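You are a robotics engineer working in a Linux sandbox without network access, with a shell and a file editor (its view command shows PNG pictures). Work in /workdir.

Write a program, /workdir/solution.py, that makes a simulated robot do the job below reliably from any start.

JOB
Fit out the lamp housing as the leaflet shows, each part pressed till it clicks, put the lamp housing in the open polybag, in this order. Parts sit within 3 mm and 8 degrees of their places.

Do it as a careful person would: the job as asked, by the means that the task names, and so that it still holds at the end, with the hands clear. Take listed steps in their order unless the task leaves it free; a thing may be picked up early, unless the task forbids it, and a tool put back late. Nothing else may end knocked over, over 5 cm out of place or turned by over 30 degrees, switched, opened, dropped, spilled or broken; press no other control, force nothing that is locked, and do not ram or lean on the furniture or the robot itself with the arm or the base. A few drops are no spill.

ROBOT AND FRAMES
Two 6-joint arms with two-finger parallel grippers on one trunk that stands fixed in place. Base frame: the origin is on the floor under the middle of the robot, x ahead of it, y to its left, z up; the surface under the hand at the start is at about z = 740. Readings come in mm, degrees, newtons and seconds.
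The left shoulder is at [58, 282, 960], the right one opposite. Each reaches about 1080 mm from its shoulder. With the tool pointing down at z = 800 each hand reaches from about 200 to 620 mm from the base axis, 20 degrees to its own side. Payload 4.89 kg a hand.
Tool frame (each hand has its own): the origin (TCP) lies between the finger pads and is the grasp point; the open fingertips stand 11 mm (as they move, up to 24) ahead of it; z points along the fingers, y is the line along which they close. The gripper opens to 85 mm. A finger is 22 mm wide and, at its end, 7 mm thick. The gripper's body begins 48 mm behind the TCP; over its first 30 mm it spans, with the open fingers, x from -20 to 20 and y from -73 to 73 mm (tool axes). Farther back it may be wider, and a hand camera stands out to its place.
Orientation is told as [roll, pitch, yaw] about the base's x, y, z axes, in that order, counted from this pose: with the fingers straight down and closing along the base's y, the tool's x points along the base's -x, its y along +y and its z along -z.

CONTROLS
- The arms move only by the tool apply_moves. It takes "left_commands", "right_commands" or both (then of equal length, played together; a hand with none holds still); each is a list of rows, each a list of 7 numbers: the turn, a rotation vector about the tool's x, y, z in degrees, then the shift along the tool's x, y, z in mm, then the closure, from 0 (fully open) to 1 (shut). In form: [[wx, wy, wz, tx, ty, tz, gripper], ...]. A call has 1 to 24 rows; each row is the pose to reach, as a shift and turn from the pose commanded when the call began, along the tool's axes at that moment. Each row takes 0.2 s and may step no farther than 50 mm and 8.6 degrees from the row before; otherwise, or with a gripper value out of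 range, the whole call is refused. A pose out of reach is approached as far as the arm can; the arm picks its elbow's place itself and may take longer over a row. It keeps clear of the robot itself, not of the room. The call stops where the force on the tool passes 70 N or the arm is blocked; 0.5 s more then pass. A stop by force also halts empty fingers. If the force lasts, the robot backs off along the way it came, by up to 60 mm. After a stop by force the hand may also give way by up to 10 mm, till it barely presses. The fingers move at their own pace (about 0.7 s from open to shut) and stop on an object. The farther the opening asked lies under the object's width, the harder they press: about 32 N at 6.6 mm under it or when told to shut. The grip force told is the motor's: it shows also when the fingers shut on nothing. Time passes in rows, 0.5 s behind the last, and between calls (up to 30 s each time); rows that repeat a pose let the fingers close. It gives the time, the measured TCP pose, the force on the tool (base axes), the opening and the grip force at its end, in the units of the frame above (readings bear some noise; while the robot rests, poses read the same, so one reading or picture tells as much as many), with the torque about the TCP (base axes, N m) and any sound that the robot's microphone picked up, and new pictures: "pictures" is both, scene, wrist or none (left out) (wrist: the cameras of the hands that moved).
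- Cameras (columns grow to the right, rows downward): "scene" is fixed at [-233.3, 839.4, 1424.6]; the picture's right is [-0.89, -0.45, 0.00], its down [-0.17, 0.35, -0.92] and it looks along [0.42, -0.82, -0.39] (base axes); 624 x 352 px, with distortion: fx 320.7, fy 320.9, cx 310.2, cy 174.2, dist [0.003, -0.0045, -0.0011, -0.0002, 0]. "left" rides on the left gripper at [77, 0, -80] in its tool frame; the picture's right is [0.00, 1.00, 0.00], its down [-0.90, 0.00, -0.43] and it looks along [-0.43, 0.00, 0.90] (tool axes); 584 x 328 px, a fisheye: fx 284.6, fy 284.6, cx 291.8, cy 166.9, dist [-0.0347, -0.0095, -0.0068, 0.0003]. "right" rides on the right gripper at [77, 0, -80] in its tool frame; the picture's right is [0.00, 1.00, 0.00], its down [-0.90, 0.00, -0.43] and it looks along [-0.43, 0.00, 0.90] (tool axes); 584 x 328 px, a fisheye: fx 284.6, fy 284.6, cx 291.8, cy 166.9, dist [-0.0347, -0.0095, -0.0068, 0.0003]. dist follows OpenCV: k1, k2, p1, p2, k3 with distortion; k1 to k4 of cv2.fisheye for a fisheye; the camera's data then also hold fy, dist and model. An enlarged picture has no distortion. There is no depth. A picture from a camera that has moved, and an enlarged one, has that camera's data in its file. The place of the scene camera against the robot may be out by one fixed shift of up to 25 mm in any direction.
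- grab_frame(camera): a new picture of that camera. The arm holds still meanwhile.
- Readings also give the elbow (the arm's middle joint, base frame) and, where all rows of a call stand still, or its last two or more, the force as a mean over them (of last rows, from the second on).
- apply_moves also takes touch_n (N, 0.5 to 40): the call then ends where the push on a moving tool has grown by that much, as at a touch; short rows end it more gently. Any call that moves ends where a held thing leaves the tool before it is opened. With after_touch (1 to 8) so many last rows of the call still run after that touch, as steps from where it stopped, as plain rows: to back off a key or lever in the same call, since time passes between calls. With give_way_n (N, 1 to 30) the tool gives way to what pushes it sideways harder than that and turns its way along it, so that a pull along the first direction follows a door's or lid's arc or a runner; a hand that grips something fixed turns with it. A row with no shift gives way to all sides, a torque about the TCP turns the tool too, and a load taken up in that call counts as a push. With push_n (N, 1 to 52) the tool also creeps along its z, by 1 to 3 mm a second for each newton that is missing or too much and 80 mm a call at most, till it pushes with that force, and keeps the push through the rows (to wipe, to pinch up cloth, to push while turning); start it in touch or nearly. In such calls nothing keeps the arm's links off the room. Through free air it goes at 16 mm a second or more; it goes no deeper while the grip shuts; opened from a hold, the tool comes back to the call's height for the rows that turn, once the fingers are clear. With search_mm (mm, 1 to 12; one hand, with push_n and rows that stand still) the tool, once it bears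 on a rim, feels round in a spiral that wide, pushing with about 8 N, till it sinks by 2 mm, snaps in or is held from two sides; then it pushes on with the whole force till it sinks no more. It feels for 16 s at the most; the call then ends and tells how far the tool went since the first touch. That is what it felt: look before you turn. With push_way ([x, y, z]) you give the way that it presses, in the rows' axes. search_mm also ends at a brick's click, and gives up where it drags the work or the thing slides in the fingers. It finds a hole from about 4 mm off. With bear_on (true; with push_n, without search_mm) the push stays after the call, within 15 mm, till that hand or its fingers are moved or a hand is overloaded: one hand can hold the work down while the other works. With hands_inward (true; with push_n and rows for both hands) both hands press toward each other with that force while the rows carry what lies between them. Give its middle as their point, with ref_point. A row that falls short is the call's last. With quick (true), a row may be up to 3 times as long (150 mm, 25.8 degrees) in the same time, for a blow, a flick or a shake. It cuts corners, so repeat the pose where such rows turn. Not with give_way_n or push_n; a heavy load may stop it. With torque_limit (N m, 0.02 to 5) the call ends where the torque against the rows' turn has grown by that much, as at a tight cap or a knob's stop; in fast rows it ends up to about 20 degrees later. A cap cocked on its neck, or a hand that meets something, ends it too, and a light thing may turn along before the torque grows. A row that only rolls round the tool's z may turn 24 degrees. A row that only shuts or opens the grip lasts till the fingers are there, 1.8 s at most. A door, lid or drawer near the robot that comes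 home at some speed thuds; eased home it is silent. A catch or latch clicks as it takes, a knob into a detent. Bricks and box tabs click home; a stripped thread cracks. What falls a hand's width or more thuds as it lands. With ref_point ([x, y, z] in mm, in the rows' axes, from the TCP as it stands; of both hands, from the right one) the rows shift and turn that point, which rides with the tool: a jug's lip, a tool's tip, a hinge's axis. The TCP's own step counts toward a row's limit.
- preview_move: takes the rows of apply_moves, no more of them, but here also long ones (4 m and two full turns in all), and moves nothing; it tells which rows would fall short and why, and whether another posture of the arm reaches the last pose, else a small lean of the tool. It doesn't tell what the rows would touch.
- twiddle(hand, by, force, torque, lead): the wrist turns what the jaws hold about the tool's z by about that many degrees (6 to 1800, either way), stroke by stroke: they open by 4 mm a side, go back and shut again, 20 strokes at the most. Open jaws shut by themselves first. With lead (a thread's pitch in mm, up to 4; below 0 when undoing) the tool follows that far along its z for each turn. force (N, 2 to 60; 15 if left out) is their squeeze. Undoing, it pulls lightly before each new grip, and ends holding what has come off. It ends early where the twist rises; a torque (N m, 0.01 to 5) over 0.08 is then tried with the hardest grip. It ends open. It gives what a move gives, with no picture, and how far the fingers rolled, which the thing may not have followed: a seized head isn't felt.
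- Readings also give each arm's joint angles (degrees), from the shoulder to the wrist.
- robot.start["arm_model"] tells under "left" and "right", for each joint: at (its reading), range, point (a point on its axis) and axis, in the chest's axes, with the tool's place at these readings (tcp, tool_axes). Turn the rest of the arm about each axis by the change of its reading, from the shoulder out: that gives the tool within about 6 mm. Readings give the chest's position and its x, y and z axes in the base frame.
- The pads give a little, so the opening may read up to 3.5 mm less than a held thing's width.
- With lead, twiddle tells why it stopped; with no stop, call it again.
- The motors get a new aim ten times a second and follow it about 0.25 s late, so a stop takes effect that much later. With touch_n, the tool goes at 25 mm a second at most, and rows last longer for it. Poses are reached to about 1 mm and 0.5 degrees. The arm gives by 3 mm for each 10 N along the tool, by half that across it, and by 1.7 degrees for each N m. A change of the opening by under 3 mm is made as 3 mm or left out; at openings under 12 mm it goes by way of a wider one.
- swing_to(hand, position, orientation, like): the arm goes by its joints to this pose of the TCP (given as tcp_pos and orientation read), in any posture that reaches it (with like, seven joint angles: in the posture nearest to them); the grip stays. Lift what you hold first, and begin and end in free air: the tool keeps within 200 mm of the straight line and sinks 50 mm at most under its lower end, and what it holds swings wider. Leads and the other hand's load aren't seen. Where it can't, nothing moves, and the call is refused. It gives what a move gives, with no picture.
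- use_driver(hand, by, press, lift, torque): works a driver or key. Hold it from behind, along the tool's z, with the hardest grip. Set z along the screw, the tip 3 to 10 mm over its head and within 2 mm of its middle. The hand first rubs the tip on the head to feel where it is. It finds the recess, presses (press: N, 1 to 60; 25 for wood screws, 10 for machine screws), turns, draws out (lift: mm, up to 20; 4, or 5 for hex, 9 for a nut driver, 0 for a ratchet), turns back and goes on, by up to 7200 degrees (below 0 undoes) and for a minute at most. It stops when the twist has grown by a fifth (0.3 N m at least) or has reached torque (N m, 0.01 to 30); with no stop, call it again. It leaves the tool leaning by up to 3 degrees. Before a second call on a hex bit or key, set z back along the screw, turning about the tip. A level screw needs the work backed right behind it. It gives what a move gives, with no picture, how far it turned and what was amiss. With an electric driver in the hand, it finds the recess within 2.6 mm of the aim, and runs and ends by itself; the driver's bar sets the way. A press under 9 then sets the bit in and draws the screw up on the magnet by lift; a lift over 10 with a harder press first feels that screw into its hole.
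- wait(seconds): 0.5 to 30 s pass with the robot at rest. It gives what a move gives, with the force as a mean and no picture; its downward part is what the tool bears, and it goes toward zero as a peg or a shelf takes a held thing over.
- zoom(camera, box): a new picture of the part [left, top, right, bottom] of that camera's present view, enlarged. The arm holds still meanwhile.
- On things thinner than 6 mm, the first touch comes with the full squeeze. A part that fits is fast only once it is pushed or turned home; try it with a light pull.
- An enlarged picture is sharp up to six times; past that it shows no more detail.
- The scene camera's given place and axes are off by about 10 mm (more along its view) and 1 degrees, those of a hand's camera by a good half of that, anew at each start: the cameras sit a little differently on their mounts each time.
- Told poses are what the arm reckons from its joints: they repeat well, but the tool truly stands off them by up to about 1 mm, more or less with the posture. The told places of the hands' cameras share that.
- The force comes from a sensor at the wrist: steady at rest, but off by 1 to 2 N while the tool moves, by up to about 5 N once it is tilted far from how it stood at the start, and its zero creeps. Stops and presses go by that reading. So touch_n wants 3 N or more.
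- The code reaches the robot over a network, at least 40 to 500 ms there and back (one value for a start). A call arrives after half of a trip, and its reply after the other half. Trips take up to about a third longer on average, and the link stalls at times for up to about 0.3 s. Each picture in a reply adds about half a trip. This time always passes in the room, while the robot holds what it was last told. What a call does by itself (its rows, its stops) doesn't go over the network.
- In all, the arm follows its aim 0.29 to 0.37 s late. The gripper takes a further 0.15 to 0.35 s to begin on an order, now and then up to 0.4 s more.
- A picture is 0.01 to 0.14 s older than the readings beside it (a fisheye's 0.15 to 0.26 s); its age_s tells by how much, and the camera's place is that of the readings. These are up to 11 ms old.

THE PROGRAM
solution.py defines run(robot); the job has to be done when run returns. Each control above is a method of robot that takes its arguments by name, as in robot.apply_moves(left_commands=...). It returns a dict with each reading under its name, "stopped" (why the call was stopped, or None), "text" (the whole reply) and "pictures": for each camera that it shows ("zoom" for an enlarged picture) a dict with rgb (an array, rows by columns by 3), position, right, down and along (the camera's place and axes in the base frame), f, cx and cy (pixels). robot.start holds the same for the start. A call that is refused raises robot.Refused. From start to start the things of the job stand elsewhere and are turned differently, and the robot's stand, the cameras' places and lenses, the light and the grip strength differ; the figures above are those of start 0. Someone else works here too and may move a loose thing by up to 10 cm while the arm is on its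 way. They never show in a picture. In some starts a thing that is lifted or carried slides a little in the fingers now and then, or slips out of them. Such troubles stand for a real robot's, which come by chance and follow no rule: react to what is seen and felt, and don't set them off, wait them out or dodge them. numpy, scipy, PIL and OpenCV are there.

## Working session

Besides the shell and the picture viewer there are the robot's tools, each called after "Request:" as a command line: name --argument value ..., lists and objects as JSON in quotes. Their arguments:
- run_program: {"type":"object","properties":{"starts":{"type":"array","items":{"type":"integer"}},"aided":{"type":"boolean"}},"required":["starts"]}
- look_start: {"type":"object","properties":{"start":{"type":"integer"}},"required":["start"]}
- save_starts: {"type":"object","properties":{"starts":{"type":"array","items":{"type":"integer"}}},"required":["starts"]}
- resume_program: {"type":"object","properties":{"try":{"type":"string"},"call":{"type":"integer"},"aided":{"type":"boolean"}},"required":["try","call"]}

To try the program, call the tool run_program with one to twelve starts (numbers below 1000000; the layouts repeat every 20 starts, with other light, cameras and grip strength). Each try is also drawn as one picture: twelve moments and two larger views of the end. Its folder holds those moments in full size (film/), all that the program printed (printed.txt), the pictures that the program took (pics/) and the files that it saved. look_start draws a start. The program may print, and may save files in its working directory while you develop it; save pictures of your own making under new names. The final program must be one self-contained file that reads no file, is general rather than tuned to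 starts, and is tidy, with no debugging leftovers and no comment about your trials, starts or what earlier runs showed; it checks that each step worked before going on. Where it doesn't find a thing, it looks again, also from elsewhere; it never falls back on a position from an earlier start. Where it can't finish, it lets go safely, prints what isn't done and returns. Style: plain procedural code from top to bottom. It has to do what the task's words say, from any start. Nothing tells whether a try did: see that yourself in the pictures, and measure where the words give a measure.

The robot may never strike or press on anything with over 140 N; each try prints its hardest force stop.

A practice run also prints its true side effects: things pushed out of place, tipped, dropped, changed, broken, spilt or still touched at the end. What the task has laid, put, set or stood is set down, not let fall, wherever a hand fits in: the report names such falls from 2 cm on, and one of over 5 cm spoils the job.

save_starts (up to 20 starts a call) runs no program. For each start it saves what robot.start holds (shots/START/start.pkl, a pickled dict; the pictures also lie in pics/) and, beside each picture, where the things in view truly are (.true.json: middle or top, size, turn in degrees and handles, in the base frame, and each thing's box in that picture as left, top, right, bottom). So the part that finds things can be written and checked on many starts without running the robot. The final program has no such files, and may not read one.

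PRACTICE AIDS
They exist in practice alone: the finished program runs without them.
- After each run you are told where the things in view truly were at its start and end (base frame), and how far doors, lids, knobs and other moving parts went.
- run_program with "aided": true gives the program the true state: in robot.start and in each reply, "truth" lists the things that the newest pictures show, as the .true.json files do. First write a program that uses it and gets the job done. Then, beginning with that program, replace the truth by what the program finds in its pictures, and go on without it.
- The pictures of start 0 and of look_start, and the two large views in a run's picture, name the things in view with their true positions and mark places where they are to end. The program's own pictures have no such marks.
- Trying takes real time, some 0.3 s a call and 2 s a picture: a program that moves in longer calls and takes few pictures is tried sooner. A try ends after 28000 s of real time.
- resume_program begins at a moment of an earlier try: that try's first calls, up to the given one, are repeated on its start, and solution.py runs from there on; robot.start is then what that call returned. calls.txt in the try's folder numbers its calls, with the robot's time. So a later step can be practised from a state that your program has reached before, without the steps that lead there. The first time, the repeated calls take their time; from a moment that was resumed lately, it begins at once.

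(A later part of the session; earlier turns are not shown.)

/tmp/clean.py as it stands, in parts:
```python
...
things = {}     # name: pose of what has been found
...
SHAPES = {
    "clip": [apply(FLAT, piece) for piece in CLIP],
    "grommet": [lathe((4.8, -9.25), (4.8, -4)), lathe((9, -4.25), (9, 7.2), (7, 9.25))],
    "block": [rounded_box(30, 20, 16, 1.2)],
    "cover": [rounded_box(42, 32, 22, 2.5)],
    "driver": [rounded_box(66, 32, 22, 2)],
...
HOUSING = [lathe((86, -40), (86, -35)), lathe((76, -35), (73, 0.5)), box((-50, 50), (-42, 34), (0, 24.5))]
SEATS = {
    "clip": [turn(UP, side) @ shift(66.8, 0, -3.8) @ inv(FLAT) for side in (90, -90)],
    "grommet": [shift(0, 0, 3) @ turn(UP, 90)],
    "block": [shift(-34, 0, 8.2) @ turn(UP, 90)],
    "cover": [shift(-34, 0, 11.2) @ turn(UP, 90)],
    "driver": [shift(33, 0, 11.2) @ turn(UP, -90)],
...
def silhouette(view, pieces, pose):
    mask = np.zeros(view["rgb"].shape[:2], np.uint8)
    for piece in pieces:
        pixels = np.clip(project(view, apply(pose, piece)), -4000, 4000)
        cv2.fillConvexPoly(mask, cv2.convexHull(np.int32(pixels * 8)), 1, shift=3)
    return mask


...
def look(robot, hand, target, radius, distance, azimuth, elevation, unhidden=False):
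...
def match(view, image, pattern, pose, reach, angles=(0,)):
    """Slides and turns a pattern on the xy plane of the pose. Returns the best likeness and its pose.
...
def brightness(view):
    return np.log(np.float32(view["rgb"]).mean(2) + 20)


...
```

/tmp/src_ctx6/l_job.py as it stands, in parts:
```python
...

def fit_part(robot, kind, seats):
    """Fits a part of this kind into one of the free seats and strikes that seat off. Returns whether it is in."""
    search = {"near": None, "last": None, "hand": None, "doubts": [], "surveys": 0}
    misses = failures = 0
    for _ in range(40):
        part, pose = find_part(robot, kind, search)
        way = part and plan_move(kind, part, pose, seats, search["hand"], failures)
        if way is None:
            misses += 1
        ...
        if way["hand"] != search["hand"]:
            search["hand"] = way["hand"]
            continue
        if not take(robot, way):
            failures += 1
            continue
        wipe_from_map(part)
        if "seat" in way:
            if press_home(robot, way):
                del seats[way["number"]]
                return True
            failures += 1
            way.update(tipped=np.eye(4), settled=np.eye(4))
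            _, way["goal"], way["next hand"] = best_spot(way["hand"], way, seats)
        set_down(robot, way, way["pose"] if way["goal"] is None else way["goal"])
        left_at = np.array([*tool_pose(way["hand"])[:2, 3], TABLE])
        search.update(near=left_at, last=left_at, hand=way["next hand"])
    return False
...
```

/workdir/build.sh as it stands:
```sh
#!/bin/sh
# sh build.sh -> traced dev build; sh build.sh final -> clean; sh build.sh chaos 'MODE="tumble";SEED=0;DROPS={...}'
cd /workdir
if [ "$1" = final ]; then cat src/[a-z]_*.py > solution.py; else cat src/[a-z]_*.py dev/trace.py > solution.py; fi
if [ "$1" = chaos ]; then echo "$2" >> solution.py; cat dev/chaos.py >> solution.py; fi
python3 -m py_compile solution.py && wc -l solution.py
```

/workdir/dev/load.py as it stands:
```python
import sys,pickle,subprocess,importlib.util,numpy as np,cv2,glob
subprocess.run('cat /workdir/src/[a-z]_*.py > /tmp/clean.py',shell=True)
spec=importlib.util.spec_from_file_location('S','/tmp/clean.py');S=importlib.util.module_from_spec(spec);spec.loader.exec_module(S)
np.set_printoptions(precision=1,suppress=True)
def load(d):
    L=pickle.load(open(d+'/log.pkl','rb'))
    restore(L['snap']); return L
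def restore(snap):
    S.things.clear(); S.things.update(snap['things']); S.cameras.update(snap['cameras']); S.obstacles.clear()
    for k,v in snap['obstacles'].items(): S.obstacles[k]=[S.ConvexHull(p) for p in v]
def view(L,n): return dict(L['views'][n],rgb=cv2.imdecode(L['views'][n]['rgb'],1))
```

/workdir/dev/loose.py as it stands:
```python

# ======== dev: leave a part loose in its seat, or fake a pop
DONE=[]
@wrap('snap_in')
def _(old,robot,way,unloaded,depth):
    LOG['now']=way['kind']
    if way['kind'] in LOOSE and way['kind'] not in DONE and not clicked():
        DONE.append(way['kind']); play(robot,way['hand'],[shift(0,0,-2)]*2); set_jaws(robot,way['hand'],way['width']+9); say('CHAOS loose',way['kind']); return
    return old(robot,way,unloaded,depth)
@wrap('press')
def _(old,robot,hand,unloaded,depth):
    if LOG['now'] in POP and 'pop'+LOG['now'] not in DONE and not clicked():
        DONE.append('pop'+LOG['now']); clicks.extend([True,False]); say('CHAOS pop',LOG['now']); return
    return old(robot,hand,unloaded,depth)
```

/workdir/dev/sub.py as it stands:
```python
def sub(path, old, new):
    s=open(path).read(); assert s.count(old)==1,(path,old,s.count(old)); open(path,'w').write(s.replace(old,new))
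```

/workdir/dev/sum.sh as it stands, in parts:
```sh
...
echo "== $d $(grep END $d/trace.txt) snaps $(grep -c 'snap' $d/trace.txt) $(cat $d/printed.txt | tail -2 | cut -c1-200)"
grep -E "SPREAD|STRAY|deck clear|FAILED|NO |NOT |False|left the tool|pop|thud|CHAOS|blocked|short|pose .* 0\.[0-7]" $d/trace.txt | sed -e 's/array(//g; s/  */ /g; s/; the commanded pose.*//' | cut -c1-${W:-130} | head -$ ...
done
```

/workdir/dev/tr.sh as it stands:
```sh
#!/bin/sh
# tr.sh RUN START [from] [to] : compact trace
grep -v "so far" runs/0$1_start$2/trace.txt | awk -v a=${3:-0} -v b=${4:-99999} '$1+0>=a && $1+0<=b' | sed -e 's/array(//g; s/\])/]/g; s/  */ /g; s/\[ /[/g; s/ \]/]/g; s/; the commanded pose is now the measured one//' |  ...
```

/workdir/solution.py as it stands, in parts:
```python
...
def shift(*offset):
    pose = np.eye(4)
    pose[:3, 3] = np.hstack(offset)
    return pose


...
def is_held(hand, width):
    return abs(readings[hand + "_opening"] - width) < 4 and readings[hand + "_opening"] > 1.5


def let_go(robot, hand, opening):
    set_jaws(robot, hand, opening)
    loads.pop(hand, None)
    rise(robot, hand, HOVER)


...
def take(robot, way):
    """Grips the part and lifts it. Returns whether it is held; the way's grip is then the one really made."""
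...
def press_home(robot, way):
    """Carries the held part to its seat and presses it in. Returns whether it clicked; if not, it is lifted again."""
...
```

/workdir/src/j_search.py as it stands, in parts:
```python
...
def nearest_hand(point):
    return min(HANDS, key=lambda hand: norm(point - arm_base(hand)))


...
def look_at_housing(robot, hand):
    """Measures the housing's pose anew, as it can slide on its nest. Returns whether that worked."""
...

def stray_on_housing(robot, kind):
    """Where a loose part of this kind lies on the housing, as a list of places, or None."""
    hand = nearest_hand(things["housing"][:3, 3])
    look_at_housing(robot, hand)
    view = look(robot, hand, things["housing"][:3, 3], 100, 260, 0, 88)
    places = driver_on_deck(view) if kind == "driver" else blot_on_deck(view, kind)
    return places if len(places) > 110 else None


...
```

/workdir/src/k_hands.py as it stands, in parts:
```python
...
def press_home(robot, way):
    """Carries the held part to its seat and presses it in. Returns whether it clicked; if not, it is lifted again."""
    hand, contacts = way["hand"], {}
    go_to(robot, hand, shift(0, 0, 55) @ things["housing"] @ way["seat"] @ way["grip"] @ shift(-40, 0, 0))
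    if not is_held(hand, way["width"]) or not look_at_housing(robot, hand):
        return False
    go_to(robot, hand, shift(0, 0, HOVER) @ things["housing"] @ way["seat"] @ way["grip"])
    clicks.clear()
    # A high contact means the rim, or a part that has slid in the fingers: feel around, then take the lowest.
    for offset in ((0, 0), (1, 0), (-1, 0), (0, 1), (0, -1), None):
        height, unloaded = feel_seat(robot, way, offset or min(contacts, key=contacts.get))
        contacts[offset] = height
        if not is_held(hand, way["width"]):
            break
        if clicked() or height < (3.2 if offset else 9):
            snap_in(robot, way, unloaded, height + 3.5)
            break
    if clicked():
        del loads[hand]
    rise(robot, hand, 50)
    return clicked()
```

```bash
cd /workdir && python3 - <<'E'
import sys; sys.path.insert(0,'dev')
from sub import sub
sub('src/j_search.py','''def stray_on_housing(robot, kind):
    """Where a loose part of this kind lies on the housing, as a list of places, or None."""
    hand = nearest_hand(things["housing"][:3, 3])
    look_at_housing(robot, hand)
    view = look(robot, hand, things["housing"][:3, 3], 100, 260, 0, 88)
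    places''','''def view_of_deck(robot, hand):
    look_at_housing(robot, hand)
    return look(robot, hand, things["housing"][:3, 3], 100, 260, 0, 88)


def clip_in_seat(robot, hand, seat):
    """Whether a clip lies in this seat, told by its dark blade over the flange."""
    view = view_of_deck(robot, hand)
    blade = silhouette(view, SHAPES["clip"][-2:], things["housing"] @ seat) > 0
    deck = silhouette(view, HOUSING[1:2], things["housing"]) > 0
    return np.median(brightness(view)[blade & ~deck]) < np.median(brightness(view)[deck]) - 0.5


def stray_on_housing(robot, kind):
    """Where a loose part of this kind lies on the housing, as a list of places, or None."""
    view = view_of_deck(robot, nearest_hand(things["housing"][:3, 3]))
    places''')
E
cat > dev/t46.py <<'E'
from load import *
import collections
R=collections.defaultdict(list)
for d in sorted(glob.glob('runs/04[3-9]_start*')):
    try: L=load(d)
    except Exception: continue
    for e in [e for e in L['events'] if e[0]=='stray'][:3]:
        restore(e[6]); v=view(L,e[2][0]); H=S.things['housing']; F=e[3]; F=F if isinstance(F,list) else F['clip']
        for n,seat in enumerate(S.SEATS['clip']):
            there=any(np.linalg.norm(p.mean(0)[:2]-seat[:2,3])<20 for p in F) or ('049' in d and n==0)
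            blade=S.silhouette(v,S.SHAPES['clip'][-2:],H@seat)>0; deck=S.silhouette(v,S.HOUSING[1:2],H)>0; b=S.brightness(v)
            R[there].append((np.median(b[blade&~deck])-np.median(b[deck]),(blade&~deck).sum()))
            if '049' in d and n==0: print(d[5:],'%.2f'%R[there][-1][0],end='; ')
print()
for k,v in R.items(): v=np.array(v); print(k,len(v),np.percentile(v[:,0],[0,5,50,95,100])*100,v[:,1].min())
L=load('runs/049_start2'); e=[e for e in L['events'] if e[0]=='stray'][0]; restore(e[6]); v=view(L,e[2][0]); im=v['rgb'].copy(); H=S.things['housing']
for seat in S.SEATS['clip']:
    m=(S.silhouette(v,S.SHAPES['clip'][-2:],H@seat)>0)&~(S.silhouette(v,S.HOUSING[1:2],H)>0); cv2.drawContours(im,cv2.findContours(np.uint8(m),0,1)[0],-1,(255,0,0),1)
cv2.imwrite('v/m.png',im[100:500,:,::-1])
E
python3 dev/t46.py
```

```text
049_start13 -1.33; 049_start13 -1.33; 049_start13 -1.27; 049_start2 -1.32; 049_start2 -1.23; 049_start2 -1.23; 049_start5 -1.30; 049_start5 -1.29; 049_start5 -1.24; 049_start6 -1.16; 049_start6 -1.15; 049_start6 -1.09; 
True 85 [-133.3 -131.6 -117.6 -106.1 -100.1] 467.0
False 53 [-44.1 -39.6 -30.7 -27.1 -12.5] 462.0
```

View /workdir/v/m.png

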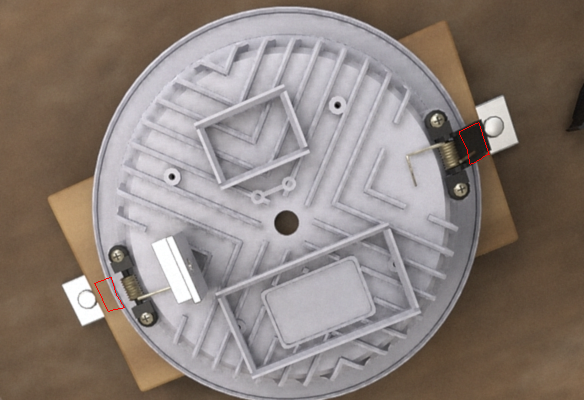

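```bash
cd /workdir && python3 - <<'E'
import sys; sys.path.insert(0,'dev')
from sub import sub
sub('src/j_search.py','np.median(brightness(view)[deck]) - 0.5','np.median(brightness(view)[deck]) - 0.72')
sub('src/l_job.py','''def fit_part(robot, kind, seats):''','''def retake_clip(robot, way):
    """Takes a clip up again if it has dropped into its seat. Returns whether it is held once more."""
    hand = way["hand"]
    if way["kind"] != "clip" or is_held(hand, way["width"]):
        return False
    let_go(robot, hand, way["opening"])
    if not clip_in_seat(robot, hand, way["seat"]):
        return False
    return take(robot, dict(way, pose=shift(0, 0, 1.5) @ things["housing"] @ way["seat"]))


def fit_part(robot, kind, seats):''')
sub('src/l_job.py','''            if press_home(robot, way):
''','''            if press_home(robot, way) or (retake_clip(robot, way) and press_home(robot, way)):
''')
E
cat src/[a-z]_*.py dev/trace.py > solution.py; echo 'LOOSE=["clip","cover","driver"];POP=["cover","driver"]' >> solution.py; cat dev/loose.py >> solution.py
```

```text
(no output)
```

Request:
run_program --starts '[2,6,13,5]' --aided true

```text
start 2: the program ran to its end; ended at 1078 s after 477 calls; force stops 0; side effects: none; picture: runs/050_start2/film.png
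truly, at the start (base frame, mm): spring clip middle [614.0, 205.0, 747.0], turned -99.0 degrees; spring clip middle [461.0, 227.0, 747.0], turned -113.0 degrees; cable grommet middle [682.0, 386.0, 749.0], turned 147.0 degrees; terminal block middle [479.0, 98.0, 748.0], turned 4.0 degrees; terminal cover middle [573.0, 473.0, 751.0], turned 172.0 degrees; lamp driver middle [689.0, 229.0, 751.0], turned -91.0 degrees; lamp housing middle [612.0, 50.0, 802.0], turned -90.0 degrees; open polybag middle [612.0, -240.0, 779.0]
truly, at the end (base frame, mm): spring clip middle [617.0, -314.0, 765.0], turned -90.0 degrees; spring clip middle [617.0, -159.0, 765.0], turned 89.0 degrees; cable grommet middle [617.0, -237.0, 783.0], turned -100.0 degrees; terminal block middle [583.0, -236.0, 789.0], turned 90.0 degrees; terminal cover middle [583.0, -236.0, 792.0], turned -90.0 degrees; lamp driver middle [650.0, -237.0, 792.0], turned -90.0 degrees; lamp housing middle [617.0, -237.0, 772.0], turned -90.0 degrees; open polybag middle [612.0, -240.0, 778.0]

start 6: the program ran to its end; ended at 921 s after 474 calls; force stops 0; side effects: none; picture: runs/050_start6/film.png
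truly, at the start (base frame, mm): spring clip middle [876.0, 76.0, 747.0], turned -75.0 degrees; spring clip middle [766.0, 134.0, 747.0], turned -88.0 degrees; cable grommet middle [531.0, 83.0, 749.0], turned -95.0 degrees; terminal block middle [757.0, 91.0, 748.0], turned 8.0 degrees; terminal cover middle [707.0, 327.0, 751.0], turned 157.0 degrees; lamp driver middle [557.0, 6.0, 751.0], turned -55.0 degrees; lamp housing middle [712.0, -50.0, 802.0], turned -90.0 degrees; open polybag middle [712.0, -340.0, 779.0]
truly, at the end (base frame, mm): spring clip middle [710.0, -414.0, 765.0], turned -90.0 degrees; spring clip middle [710.0, -260.0, 765.0], turned 89.0 degrees; cable grommet middle [710.0, -337.0, 783.0], turned 143.0 degrees; terminal block middle [676.0, -337.0, 789.0], turned 90.0 degrees; terminal cover middle [676.0, -337.0, 792.0], turned 90.0 degrees; lamp driver middle [743.0, -337.0, 792.0], turned -90.0 degrees; lamp housing middle [710.0, -337.0, 772.0], turned -90.0 degrees; open polybag middle [712.0, -340.0, 778.0]

start 13: the program ran to its end; ended at 1473 s after 750 calls; force stops 0; side effects: none; picture: runs/050_start13/film.png
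truly, at the start (base frame, mm): spring clip middle [612.0, 384.0, 747.0], turned -113.0 degrees; spring clip middle [642.0, 210.0, 747.0], turned -16.0 degrees; cable grommet middle [433.0, 214.0, 749.0], turned -65.0 degrees; terminal block middle [499.0, 13.0, 748.0], turned -40.0 degrees; terminal cover middle [629.0, 318.0, 751.0], turned 102.0 degrees; lamp driver middle [724.0, 199.0, 751.0], turned -161.0 degrees; lamp housing middle [612.0, 50.0, 802.0], turned -90.0 degrees; open polybag middle [612.0, -240.0, 779.0]
truly, at the end (base frame, mm): spring clip middle [610.0, -315.0, 765.0], turned -90.0 degrees; spring clip middle [610.0, -161.0, 765.0], turned 91.0 degrees; cable grommet middle [610.0, -238.0, 783.0], turned 13.0 degrees; terminal block middle [576.0, -238.0, 789.0], turned -90.0 degrees; terminal cover middle [576.0, -238.0, 792.0], turned 91.0 degrees; lamp driver middle [643.0, -238.0, 792.0], turned -90.0 degrees; lamp housing middle [610.0, -238.0, 772.0], turned -90.0 degrees; open polybag middle [612.0, -240.0, 778.0]

start 5: the program ran to its end; ended at 933 s after 508 calls; force stops 0; side effects: none; picture: runs/050_start5/film.png
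truly, at the start (base frame, mm): spring clip middle [387.0, 367.0, 747.0], turned 2.0 degrees; spring clip middle [793.0, 390.0, 747.0], turned 36.0 degrees; cable grommet middle [658.0, 229.0, 749.0], turned 75.0 degrees; terminal block middle [659.0, 425.0, 748.0], turned 8.0 degrees; terminal cover middle [601.0, 290.0, 751.0], turned -168.0 degrees; lamp driver middle [408.0, 113.0, 751.0], turned -30.0 degrees; lamp housing middle [562.0, 100.0, 802.0], turned -90.0 degrees; open polybag middle [562.0, -190.0, 779.0]; leaflet middle [813.0, 69.0, 873.0], turned -96.0 degrees
truly, at the end (base frame, mm): spring clip middle [562.0, -116.0, 765.0], turned 89.0 degrees; spring clip middle [562.0, -270.0, 765.0], turned -89.0 degrees; cable grommet middle [562.0, -193.0, 783.0], turned 151.0 degrees; terminal block middle [528.0, -192.0, 789.0], turned -90.0 degrees; terminal cover middle [528.0, -192.0, 792.0], turned -91.0 degrees; lamp driver middle [595.0, -193.0, 792.0], turned -90.0 degrees; lamp housing middle [562.0, -193.0, 772.0], turned -90.0 degrees; open polybag middle [562.0, -190.0, 778.0]
```

```bash
cd /workdir; for s in 2 6 13 5; do echo "== $s"; grep -E "CHAOS|STRAY|deck clear|SPREAD|FAILED|snap|END|NO PLAN" runs/050_start$s/trace.txt | sed -e 's/ *! .*snap.*/ snap/; s/  */ /g; s/view [0-9]*//; s/missed.*//; s/^ *[0-9.]* //' | cut -c1-32 | tr '\n' ';' | cut -c1-520; echo; done
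```

```text
== 2
CHAOS loose clip;SEAT FAILED;snap;snap;snap;snap;deck clear ;CHAOS loose cover;SEAT FAILED;STRAY [-32. 2.] 1887 ;SPREAD [584. 53.]  left width 33;SPREAD [584. 53.]  left width 42;CHAOS pop cover;snap;CHAOS loose driver;SEAT FAILED;STRAY [32. 1.] 2211 ;SPREAD [649. 51.]  left width 33;CHAOS pop driver;snap;END cpu 69 calls 477;

== 6
CHAOS loose clip;SEAT FAILED;snap;snap;snap;snap;CHAOS loose cover;SEAT FAILED;STRAY [-34. 0.] 1905 ;SPREAD [680. -50.]  right width ;SPREAD [680. -50.]  right width ;CHAOS pop cover;snap;CHAOS loose driver;SEAT FAILED;STRAY [30. 1.] 2211 ;SPREAD [745. -49.]  right width ;CHAOS pop driver;snap;END cpu 67 calls 474;

== 13
CHAOS loose clip;SEAT FAILED;snap;snap;snap;snap;CHAOS loose cover;SEAT FAILED;STRAY [-33. 2.] 1851 ;SPREAD [580. 54.]  left width 27;SPREAD [580. 54.]  left width 40;CHAOS pop cover;snap;SEAT FAILED;deck clear ;SEAT FAILED;deck clear ;CHAOS loose driver;SEAT FAILED;STRAY [32. 1.] 2211 ;SPREAD [645. 54.]  left width 33;CHAOS pop driver;snap;END cpu 80 calls 750;

== 5
CHAOS loose clip;SEAT FAILED;snap;snap;snap;snap;CHAOS loose cover;SEAT FAILED;STRAY [-32. 1.] 1874 ;SPREAD [530. 97.]  left width 42;SPREAD [530. 97.]  left width 42;CHAOS pop cover;snap;CHAOS loose driver;SEAT FAILED;STRAY [31. 2.] 2211 ;SPREAD [599. 98.]  left width 33;CHAOS pop driver;snap;END cpu 66 calls 508;
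```

```bash
cd /workdir && W=190 sh dev/tr.sh 50 13 850 1330 | grep -v "deck clear" | head -30; cat > dev/t47.py <<'E'
import glob,re,numpy as np,collections
R=collections.defaultdict(list)
for f in sorted(glob.glob('runs/04[1-7]_start*/trace.txt')):
    kind=None;cs=[]
    for l in open(f):
        k=re.match(r"\s*[\d.]+ pose (\w+) ",l)
        if k: kind=k.group(1); cs=[]
        m=re.search(r"lower \[([^\]]*)\] (-?\d+)N",l)
        if m: cs.append(float(m.group(1).split()[2]))
        if cs and (' press [' in l or 'SEAT FAILED' in l): R[kind].append((len(cs),cs[0],' press [' in l)); cs=[]
for k,v in R.items():
    v=np.array(v); print(k,len(v),'ok',int(v[:,2].sum()),'feels',dict(collections.Counter(v[:,0].astype(int).tolist())),'first',np.percentile(v[:,1],[5,25,50,75,90,95]).round(1))
E
python3 dev/t47.py
```

```text
 851.9 ! left [578.3 52.2 841.8] F [-4.9, 0.3, 21.6] o 41.5 ['heard: snap']
 853.2 press [-0.3 0.6 1.9] F [-1.3, 0.7, 8.2]
 877.0 pose driver left 0.98 ([723.7, 198.9, 751.], [0., 0., 100.], -162) views [76, 77, 78] call 455
 877.0 plan left cost 0.0 close x tilt 0 open +10 SEAT 0
 894.7 take o 66.1 grip N 32.0 missed [0.1 0. -0.5] call 463
 914.4 housing True [-0.2 0.6] -0.4 views [80, 81]
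 [0.1 -0.4 9.6] 8N [0.9 -0.1 9.7] 9N [-0.9 -0.4 9.8] 8N [-0.1 0.7 10.] 4N [0.3 -1. 12.9] 3N [-0.2 0.3 10.1] 4N
 964.7 SEAT FAILED
 971.8 ! left [519.4 120.6 876.8] F [0.3, -0.6, 0.3] o 54.8 ['stopped in row 24 (left hand): the held thing left the tool']
 978.8 housing True [-0.5 0.1] 0.5 views [82, 83]
1003.9 pose driver right 0.99 ([487.1, 131.2, 751.], [-0., -0., 100.], 13) views [86, 87, 88] call 515
1003.9 plan right cost 0.9 close x tilt 0 open +10 SEAT 0
1020.2 take o 66.1 grip N 31.6 missed [-0.3 0. -0.3] call 523
1026.2 housing True [0.7 0.4] 0.1 views [90]
 [0.4 -0. 9.4] 6N [0.8 -0. 11.4] 7N [-0.8 -0. 11.6] 5N [-0.1 0.5 11.5] 6N [0.2 -0.7 11.4] 7N [0.1 0.1 11.6] 6N
1069.2 SEAT FAILED
 [-0.1 0.1 10.3] 
1104.6 housing True [0.2 -0.5] 0.0 views [91, 92]
1122.9 pose driver left 0.98 ([697.5, 204.8, 751.], [0., 0., 100.], 73) views [95, 96, 97] call 574
1122.9 plan left cost 0.5 close x tilt 0 open +10 SEAT 0
1140.8 take o 66.1 grip N 32.1 missed [-0.4 0. 0.4] call 582
1156.9 housing True [0.1 0.] -0.0 views [99, 100]
 [0. -0.4 3.7] 8N [0.9 0.2 3.8] 6N [-0.4 -0.5 4.] 3N [-0.2 0.7 6.2] 4N [-0.2 -0.5 6.] 5N [0.2 -0.4 3.8] 6N
1232.5 CHAOS loose driver
1234.5 SEAT FAILED
1238.3 housing True [-0.5 0.1] 0.1 views [101]
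1245.9 STRAY [32. 1.] 2211 view 102
1245.9 SPREAD [645. 54.] view 102 left width 33 cost -0.83 at [645. 75.] to [698. 205.]
1263.9 take o 31.9 grip N 31.3 missed [0.1 0. -0.3] call 649
 [0.6 -0.2 4.8] 
clip 146 ok 139 feels {3: 5, 1: 121, 2: 8, 6: 11, 5: 1} first [-0.4  0.1  0.6  1.3  5.   5.8]
grommet 68 ok 68 feels {1: 63, 3: 1, 5: 1, 6: 3} first [0.9 1.1 1.2 1.3 1.6 3.4]
block 67 ok 67 feels {1: 62, 3: 1, 2: 1, 6: 3} first [1.  1.1 1.3 1.5 3.  3.6]
cover 68 ok 67 feels {1: 59, 6: 9} first [0.9 1.1 1.3 1.5 3.6 5.1]
driver 67 ok 67 feels {1: 41, 5: 1, 6: 22, 3: 1, 2: 1, 4: 1} first [1.1 1.5 1.6 4.9 6.1 7.4]
```

```bash
cd /workdir && sed -i 's/height < (3.2 if offset else 9)/height < (3.2 if offset else 12.5)/' src/k_hands.py && sh build.sh && awk 'length>120{print FILENAME": "FNR": "length}' src/*.py
```

```text
1775 solution.py
```

Request:
run_program --starts '[170,171,172,173,174,175,176,177,178,179,180,181]'

```text
start 170: the program ran to its end; ended at 674 s after 337 calls; force stops 0; side effects: none; picture: runs/051_start170/film.png
truly, at the start (base frame, mm): spring clip middle [857.0, 65.0, 747.0], turned -165.0 degrees; spring clip middle [572.0, 307.0, 748.0], turned 36.0 degrees; cable grommet middle [773.0, 322.0, 749.0], turned 28.0 degrees; terminal block middle [656.0, 363.0, 748.0], turned -87.0 degrees; terminal cover middle [766.0, 184.0, 751.0], turned -106.0 degrees; lamp driver middle [557.0, 103.0, 751.0], turned 78.0 degrees; lamp housing middle [712.0, 0.0, 802.0], turned -90.0 degrees; open polybag middle [712.0, -290.0, 779.0]
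truly, at the end (base frame, mm): spring clip middle [709.0, -364.0, 765.0], turned -89.0 degrees; spring clip middle [709.0, -210.0, 765.0], turned 88.0 degrees; cable grommet middle [709.0, -287.0, 783.0], turned 98.0 degrees; terminal block middle [675.0, -287.0, 789.0], turned -90.0 degrees; terminal cover middle [675.0, -287.0, 792.0], turned -90.0 degrees; lamp driver middle [742.0, -287.0, 792.0], turned -90.0 degrees; lamp housing middle [709.0, -287.0, 772.0], turned -90.0 degrees; open polybag middle [712.0, -290.0, 778.0]

start 171: the program ran to its end; ended at 1092 s after 575 calls; force stops 0; side effects: none; picture: runs/051_start171/film.png
truly, at the start (base frame, mm): spring clip middle [711.0, 401.0, 747.0], turned 14.0 degrees; spring clip middle [563.0, 389.0, 743.0], turned -83.0 degrees; cable grommet middle [747.0, 320.0, 749.0], turned 126.0 degrees; terminal block middle [544.0, 448.0, 748.0], turned 152.0 degrees; terminal cover middle [724.0, 258.0, 751.0], turned -166.0 degrees; lamp driver middle [763.0, 523.0, 751.0], turned -27.0 degrees; lamp housing middle [712.0, 100.0, 802.0], turned -90.0 degrees; open polybag middle [712.0, -190.0, 779.0]
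truly, at the end (base frame, mm): spring clip middle [712.0, -285.0, 765.0], turned -90.0 degrees; spring clip middle [711.0, -131.0, 765.0], turned 90.0 degrees; cable grommet middle [711.0, -208.0, 783.0], turned -105.0 degrees; terminal block middle [677.0, -208.0, 789.0], turned -90.0 degrees; terminal cover middle [677.0, -208.0, 792.0], turned -90.0 degrees; lamp driver middle [744.0, -208.0, 792.0], turned -90.0 degrees; lamp housing middle [711.0, -208.0, 772.0], turned -90.0 degrees; open polybag middle [709.0, -230.0, 778.0]

start 172: the program ran to its end; ended at 1787 s after 782 calls; force stops 0; side effects: none; picture: runs/051_start172/film.png
truly, at the start (base frame, mm): spring clip middle [716.0, 443.0, 747.0], turned -87.0 degrees; spring clip middle [374.0, 306.0, 747.0], turned 178.0 degrees; cable grommet middle [554.0, 214.0, 749.0], turned 139.0 degrees; terminal block middle [636.0, 208.0, 748.0], turned 136.0 degrees; terminal cover middle [617.0, 313.0, 751.0], turned -146.0 degrees; lamp driver middle [558.0, 463.0, 751.0], turned 95.0 degrees; lamp housing middle [562.0, 50.0, 802.0], turned -90.0 degrees; open polybag middle [562.0, -240.0, 779.0]
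truly, at the end (base frame, mm): spring clip middle [759.0, 360.0, 747.0], turned -155.0 degrees; spring clip middle [564.0, 128.0, 794.0], turned 90.0 degrees; cable grommet middle [694.0, 6.0, 749.0], turned -100.0 degrees; terminal block middle [697.0, 106.0, 748.0], turned 0.0 degrees; terminal cover middle [573.0, 230.0, 751.0], turned 0.0 degrees; lamp driver middle [670.0, 181.0, 751.0], turned 179.0 degrees; lamp housing middle [563.0, 51.0, 802.0], turned -91.0 degrees; open polybag middle [562.0, -240.0, 779.0]
Not done: fitting the clip, fitting the grommet, fitting the block, fitting the cover, fitting the driver, bagging the housing

start 173: the program ran to its end; ended at 695 s after 386 calls; force stops 0; side effects: none; picture: runs/051_start173/film.png
truly, at the start (base frame, mm): spring clip middle [612.0, 384.0, 747.0], turned -113.0 degrees; spring clip middle [642.0, 210.0, 747.0], turned -16.0 degrees; cable grommet middle [433.0, 214.0, 749.0], turned -65.0 degrees; terminal block middle [499.0, 13.0, 748.0], turned -40.0 degrees; terminal cover middle [629.0, 318.0, 751.0], turned 102.0 degrees; lamp driver middle [723.0, 199.0, 751.0], turned -161.0 degrees; lamp housing middle [612.0, 50.0, 802.0], turned -90.0 degrees; open polybag middle [612.0, -240.0, 779.0]
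truly, at the end (base frame, mm): spring clip middle [618.0, -320.0, 765.0], turned -91.0 degrees; spring clip middle [618.0, -166.0, 765.0], turned 90.0 degrees; cable grommet middle [618.0, -243.0, 783.0], turned -42.0 degrees; terminal block middle [584.0, -243.0, 789.0], turned -90.0 degrees; terminal cover middle [584.0, -243.0, 792.0], turned 90.0 degrees; lamp driver middle [651.0, -243.0, 792.0], turned -90.0 degrees; lamp housing middle [618.0, -243.0, 772.0], turned -90.0 degrees; open polybag middle [612.0, -240.0, 778.0]

start 174: the program ran to its end; ended at 721 s after 384 calls; force stops 0; side effects: none; picture: runs/051_start174/film.png
truly, at the start (base frame, mm): spring clip middle [865.0, 58.0, 747.0], turned -43.0 degrees; spring clip middle [539.0, 235.0, 745.0], turned 131.0 degrees; cable grommet middle [892.0, 158.0, 749.0], turned 9.0 degrees; terminal block middle [615.0, 39.0, 748.0], turned -36.0 degrees; terminal cover middle [677.0, 85.0, 751.0], turned 143.0 degrees; lamp driver middle [755.0, 142.0, 751.0], turned -76.0 degrees; lamp housing middle [662.0, -100.0, 802.0], turned -90.0 degrees; open polybag middle [662.0, -390.0, 779.0]
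truly, at the end (base frame, mm): spring clip middle [660.0, -310.0, 765.0], turned 89.0 degrees; spring clip middle [659.0, -464.0, 765.0], turned -91.0 degrees; cable grommet middle [659.0, -387.0, 783.0], turned 107.0 degrees; terminal block middle [625.0, -386.0, 789.0], turned 89.0 degrees; terminal cover middle [625.0, -386.0, 792.0], turned 90.0 degrees; lamp driver middle [692.0, -387.0, 792.0], turned -90.0 degrees; lamp housing middle [659.0, -387.0, 772.0], turned -90.0 degrees; open polybag middle [662.0, -390.0, 778.0]

start 175: the program ran to its end; ended at 781 s after 356 calls; force stops 0; side effects: none; picture: runs/051_start175/film.png
truly, at the start (base frame, mm): spring clip middle [581.0, 344.0, 755.0], turned 159.0 degrees; spring clip middle [568.0, 505.0, 747.0], turned 0.0 degrees; cable grommet middle [877.0, 221.0, 749.0], turned -176.0 degrees; terminal block middle [839.0, 417.0, 748.0], turned -173.0 degrees; terminal cover middle [716.0, 464.0, 751.0], turned 124.0 degrees; lamp driver middle [847.0, 8.0, 751.0], turned 84.0 degrees; lamp housing middle [712.0, 100.0, 802.0], turned -90.0 degrees; open polybag middle [712.0, -190.0, 779.0]
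truly, at the end (base frame, mm): spring clip middle [715.0, -264.0, 765.0], turned -89.0 degrees; spring clip middle [714.0, -110.0, 765.0], turned 91.0 degrees; cable grommet middle [715.0, -187.0, 783.0], turned -77.0 degrees; terminal block middle [681.0, -187.0, 789.0], turned 90.0 degrees; terminal cover middle [681.0, -187.0, 792.0], turned 90.0 degrees; lamp driver middle [748.0, -187.0, 792.0], turned -90.0 degrees; lamp housing middle [715.0, -187.0, 772.0], turned -90.0 degrees; open polybag middle [712.0, -190.0, 778.0]

start 176: the program ran to its end; ended at 1118 s after 531 calls; force stops 0; side effects: none; picture: runs/051_start176/film.png
truly, at the start (base frame, mm): spring clip middle [639.0, 313.0, 747.0], turned -18.0 degrees; spring clip middle [678.0, 257.0, 747.0], turned -157.0 degrees; cable grommet middle [640.0, 106.0, 749.0], turned -129.0 degrees; terminal block middle [521.0, 71.0, 748.0], turned 137.0 degrees; terminal cover middle [779.0, 366.0, 751.0], turned 121.0 degrees; lamp driver middle [699.0, 405.0, 751.0], turned -157.0 degrees; lamp housing middle [662.0, -50.0, 802.0], turned -90.0 degrees; open polybag middle [662.0, -340.0, 779.0]
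truly, at the end (base frame, mm): spring clip middle [668.0, -262.0, 765.0], turned 89.0 degrees; spring clip middle [667.0, -416.0, 765.0], turned -90.0 degrees; cable grommet middle [667.0, -339.0, 783.0], turned 9.0 degrees; terminal block middle [633.0, -339.0, 789.0], turned 89.0 degrees; terminal cover middle [633.0, -339.0, 792.0], turned 90.0 degrees; lamp driver middle [700.0, -340.0, 792.0], turned -91.0 degrees; lamp housing middle [667.0, -339.0, 772.0], turned -90.0 degrees; open polybag middle [662.0, -340.0, 778.0]

start 177: the program ran to its end; ended at 1018 s after 465 calls; force stops 0; side effects: none; picture: runs/051_start177/film.png
truly, at the start (base frame, mm): spring clip middle [490.0, 112.0, 751.0], turned 126.0 degrees; spring clip middle [759.0, 174.0, 747.0], turned -47.0 degrees; cable grommet middle [452.0, -125.0, 749.0], turned 59.0 degrees; terminal block middle [671.0, 155.0, 748.0], turned -112.0 degrees; terminal cover middle [793.0, 291.0, 751.0], turned 4.0 degrees; lamp driver middle [697.0, 67.0, 751.0], turned -32.0 degrees; lamp housing middle [612.0, -100.0, 802.0], turned -90.0 degrees; open polybag middle [612.0, -390.0, 779.0]
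truly, at the end (base frame, mm): spring clip middle [611.0, -311.0, 765.0], turned 89.0 degrees; spring clip middle [610.0, -465.0, 765.0], turned -90.0 degrees; cable grommet middle [610.0, -388.0, 783.0], turned -179.0 degrees; terminal block middle [576.0, -388.0, 789.0], turned -90.0 degrees; terminal cover middle [576.0, -388.0, 792.0], turned 90.0 degrees; lamp driver middle [643.0, -388.0, 792.0], turned -90.0 degrees; lamp housing middle [610.0, -388.0, 772.0], turned -90.0 degrees; open polybag middle [612.0, -390.0, 778.0]

start 178: the program ran to its end; ended at 926 s after 432 calls; force stops 0; side effects: none; picture: runs/051_start178/film.png
truly, at the start (base frame, mm): spring clip middle [545.0, 286.0, 745.0], turned -56.0 degrees; spring clip middle [759.0, 148.0, 747.0], turned -7.0 degrees; cable grommet middle [645.0, 284.0, 749.0], turned 16.0 degrees; terminal block middle [703.0, 315.0, 748.0], turned -79.0 degrees; terminal cover middle [518.0, -49.0, 751.0], turned -58.0 degrees; lamp driver middle [664.0, 131.0, 751.0], turned 103.0 degrees; lamp housing middle [662.0, -50.0, 802.0], turned -90.0 degrees; open polybag middle [662.0, -340.0, 779.0]
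truly, at the end (base frame, mm): spring clip middle [661.0, -414.0, 765.0], turned -89.0 degrees; spring clip middle [660.0, -260.0, 765.0], turned 90.0 degrees; cable grommet middle [660.0, -337.0, 783.0], turned 51.0 degrees; terminal block middle [626.0, -337.0, 789.0], turned -90.0 degrees; terminal cover middle [626.0, -337.0, 792.0], turned -90.0 degrees; lamp driver middle [693.0, -337.0, 792.0], turned -90.0 degrees; lamp housing middle [660.0, -337.0, 772.0], turned -90.0 degrees; open polybag middle [662.0, -340.0, 778.0]

start 179: the program ran to its end; ended at 770 s after 391 calls; force stops 0; side effects: none; picture: runs/051_start179/film.png
truly, at the start (base frame, mm): spring clip middle [491.0, 37.0, 747.0], turned -12.0 degrees; spring clip middle [672.0, 286.0, 747.0], turned 146.0 degrees; cable grommet middle [721.0, 125.0, 749.0], turned -177.0 degrees; terminal block middle [804.0, 388.0, 748.0], turned -42.0 degrees; terminal cover middle [660.0, 187.0, 751.0], turned -140.0 degrees; lamp driver middle [730.0, 286.0, 751.0], turned 92.0 degrees; lamp housing middle [662.0, 0.0, 802.0], turned -90.0 degrees; open polybag middle [662.0, -290.0, 779.0]
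truly, at the end (base frame, mm): spring clip middle [668.0, -208.0, 765.0], turned 90.0 degrees; spring clip middle [668.0, -363.0, 765.0], turned -90.0 degrees; cable grommet middle [668.0, -285.0, 783.0], turned -32.0 degrees; terminal block middle [634.0, -286.0, 789.0], turned -90.0 degrees; terminal cover middle [634.0, -286.0, 792.0], turned -90.0 degrees; lamp driver middle [701.0, -285.0, 792.0], turned -90.0 degrees; lamp housing middle [668.0, -285.0, 772.0], turned -90.0 degrees; open polybag middle [662.0, -290.0, 778.0]

start 180: the program ran to its end; ended at 792 s after 361 calls; force stops 0; side effects: none; picture: runs/051_start180/film.png
truly, at the start (base frame, mm): spring clip middle [637.0, 334.0, 747.0], turned -128.0 degrees; spring clip middle [560.0, 12.0, 747.0], turned -160.0 degrees; cable grommet middle [842.0, 173.0, 749.0], turned -3.0 degrees; terminal block middle [537.0, 101.0, 748.0], turned 16.0 degrees; terminal cover middle [748.0, 328.0, 751.0], turned 179.0 degrees; lamp driver middle [784.0, 206.0, 751.0], turned -82.0 degrees; lamp housing middle [712.0, 0.0, 802.0], turned -90.0 degrees; open polybag middle [712.0, -290.0, 779.0]
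truly, at the end (base frame, mm): spring clip middle [711.0, -365.0, 765.0], turned -89.0 degrees; spring clip middle [710.0, -211.0, 765.0], turned 90.0 degrees; cable grommet middle [711.0, -288.0, 783.0], turned 9.0 degrees; terminal block middle [677.0, -288.0, 789.0], turned 90.0 degrees; terminal cover middle [677.0, -288.0, 792.0], turned 90.0 degrees; lamp driver middle [744.0, -288.0, 792.0], turned -90.0 degrees; lamp housing middle [711.0, -288.0, 772.0], turned -90.0 degrees; open polybag middle [712.0, -290.0, 778.0]

start 181: the program ran to its end; ended at 828 s after 361 calls; force stops 0; side effects: none; picture: runs/051_start181/film.png
truly, at the start (base frame, mm): spring clip middle [902.0, 322.0, 747.0], turned 16.0 degrees; spring clip middle [632.0, 4.0, 747.0], turned -157.0 degrees; cable grommet middle [867.0, -59.0, 749.0], turned 52.0 degrees; terminal block middle [833.0, 240.0, 748.0], turned 48.0 degrees; terminal cover middle [871.0, 53.0, 751.0], turned -121.0 degrees; lamp driver middle [939.0, 137.0, 751.0], turned 124.0 degrees; lamp housing middle [762.0, -100.0, 802.0], turned -90.0 degrees; open polybag middle [762.0, -390.0, 779.0]
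truly, at the end (base frame, mm): spring clip middle [759.0, -310.0, 765.0], turned 90.0 degrees; spring clip middle [760.0, -464.0, 765.0], turned -90.0 degrees; cable grommet middle [759.0, -387.0, 783.0], turned 44.0 degrees; terminal block middle [725.0, -387.0, 789.0], turned 90.0 degrees; terminal cover middle [725.0, -387.0, 792.0], turned -90.0 degrees; lamp driver middle [792.0, -387.0, 792.0], turned -90.0 degrees; lamp housing middle [759.0, -387.0, 772.0], turned -90.0 degrees; open polybag middle [762.0, -390.0, 778.0]
```

```bash
cd /workdir; python3 dev/t42.py 51 | cut -c1-200
```

```text
051:170
051:171 takefail:clip takefail:clip takefail:clip takefail:clip takefail:clip takefail:clip takefail:clip slip:housing(r180,z200,t107) search housing RISK
051:172 slip:clip(r385,z64,t2) NO PLAN slip:clip(r299,z80,t3) NO PLAN NO PLAN NO PLAN SPREAD SPREAD RISK takefail:clip RISK NO VIEWPOINT SPREAD SPREAD SPREAD shift4 SPREAD SPREAD shift4 NO VIEWPOINT R
051:173 slip:housing(r152,z202,t118) search housing
051:174 slip:clip(r265,z80,t3)
051:175
051:176 slip:clip(r18,z150,t4) STRAY SPREAD SPREAD slip:clip(r142,z125,t4) pressfail:clip slip:housing(r37,z180,t112) search housing
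051:177 slip:clip(r206,z57,t12) slip:clip(r149,z149,t6) slip:clip(r172,z80,t4) moved:cover
051:178 takefail:clip slip:grommet(r269,z121,t3)
051:179
051:180 moved:grommet
051:181
```

```bash
cd /workdir && ls && wc -l src/*.py
```

```text
__pycache__
build.sh
dev
pics
runs
shots
solution.py
src
start0
v
   97 src/a_head.py
   56 src/b_shapes.py
  227 src/c_arm.py
  102 src/d_see.py
  127 src/e_housing.py
  116 src/f_fit.py
  127 src/g_bench.py
   88 src/h_parts.py
  195 src/i_plan.py
  224 src/j_search.py
  130 src/k_hands.py
  174 src/l_job.py
 1663 total
```

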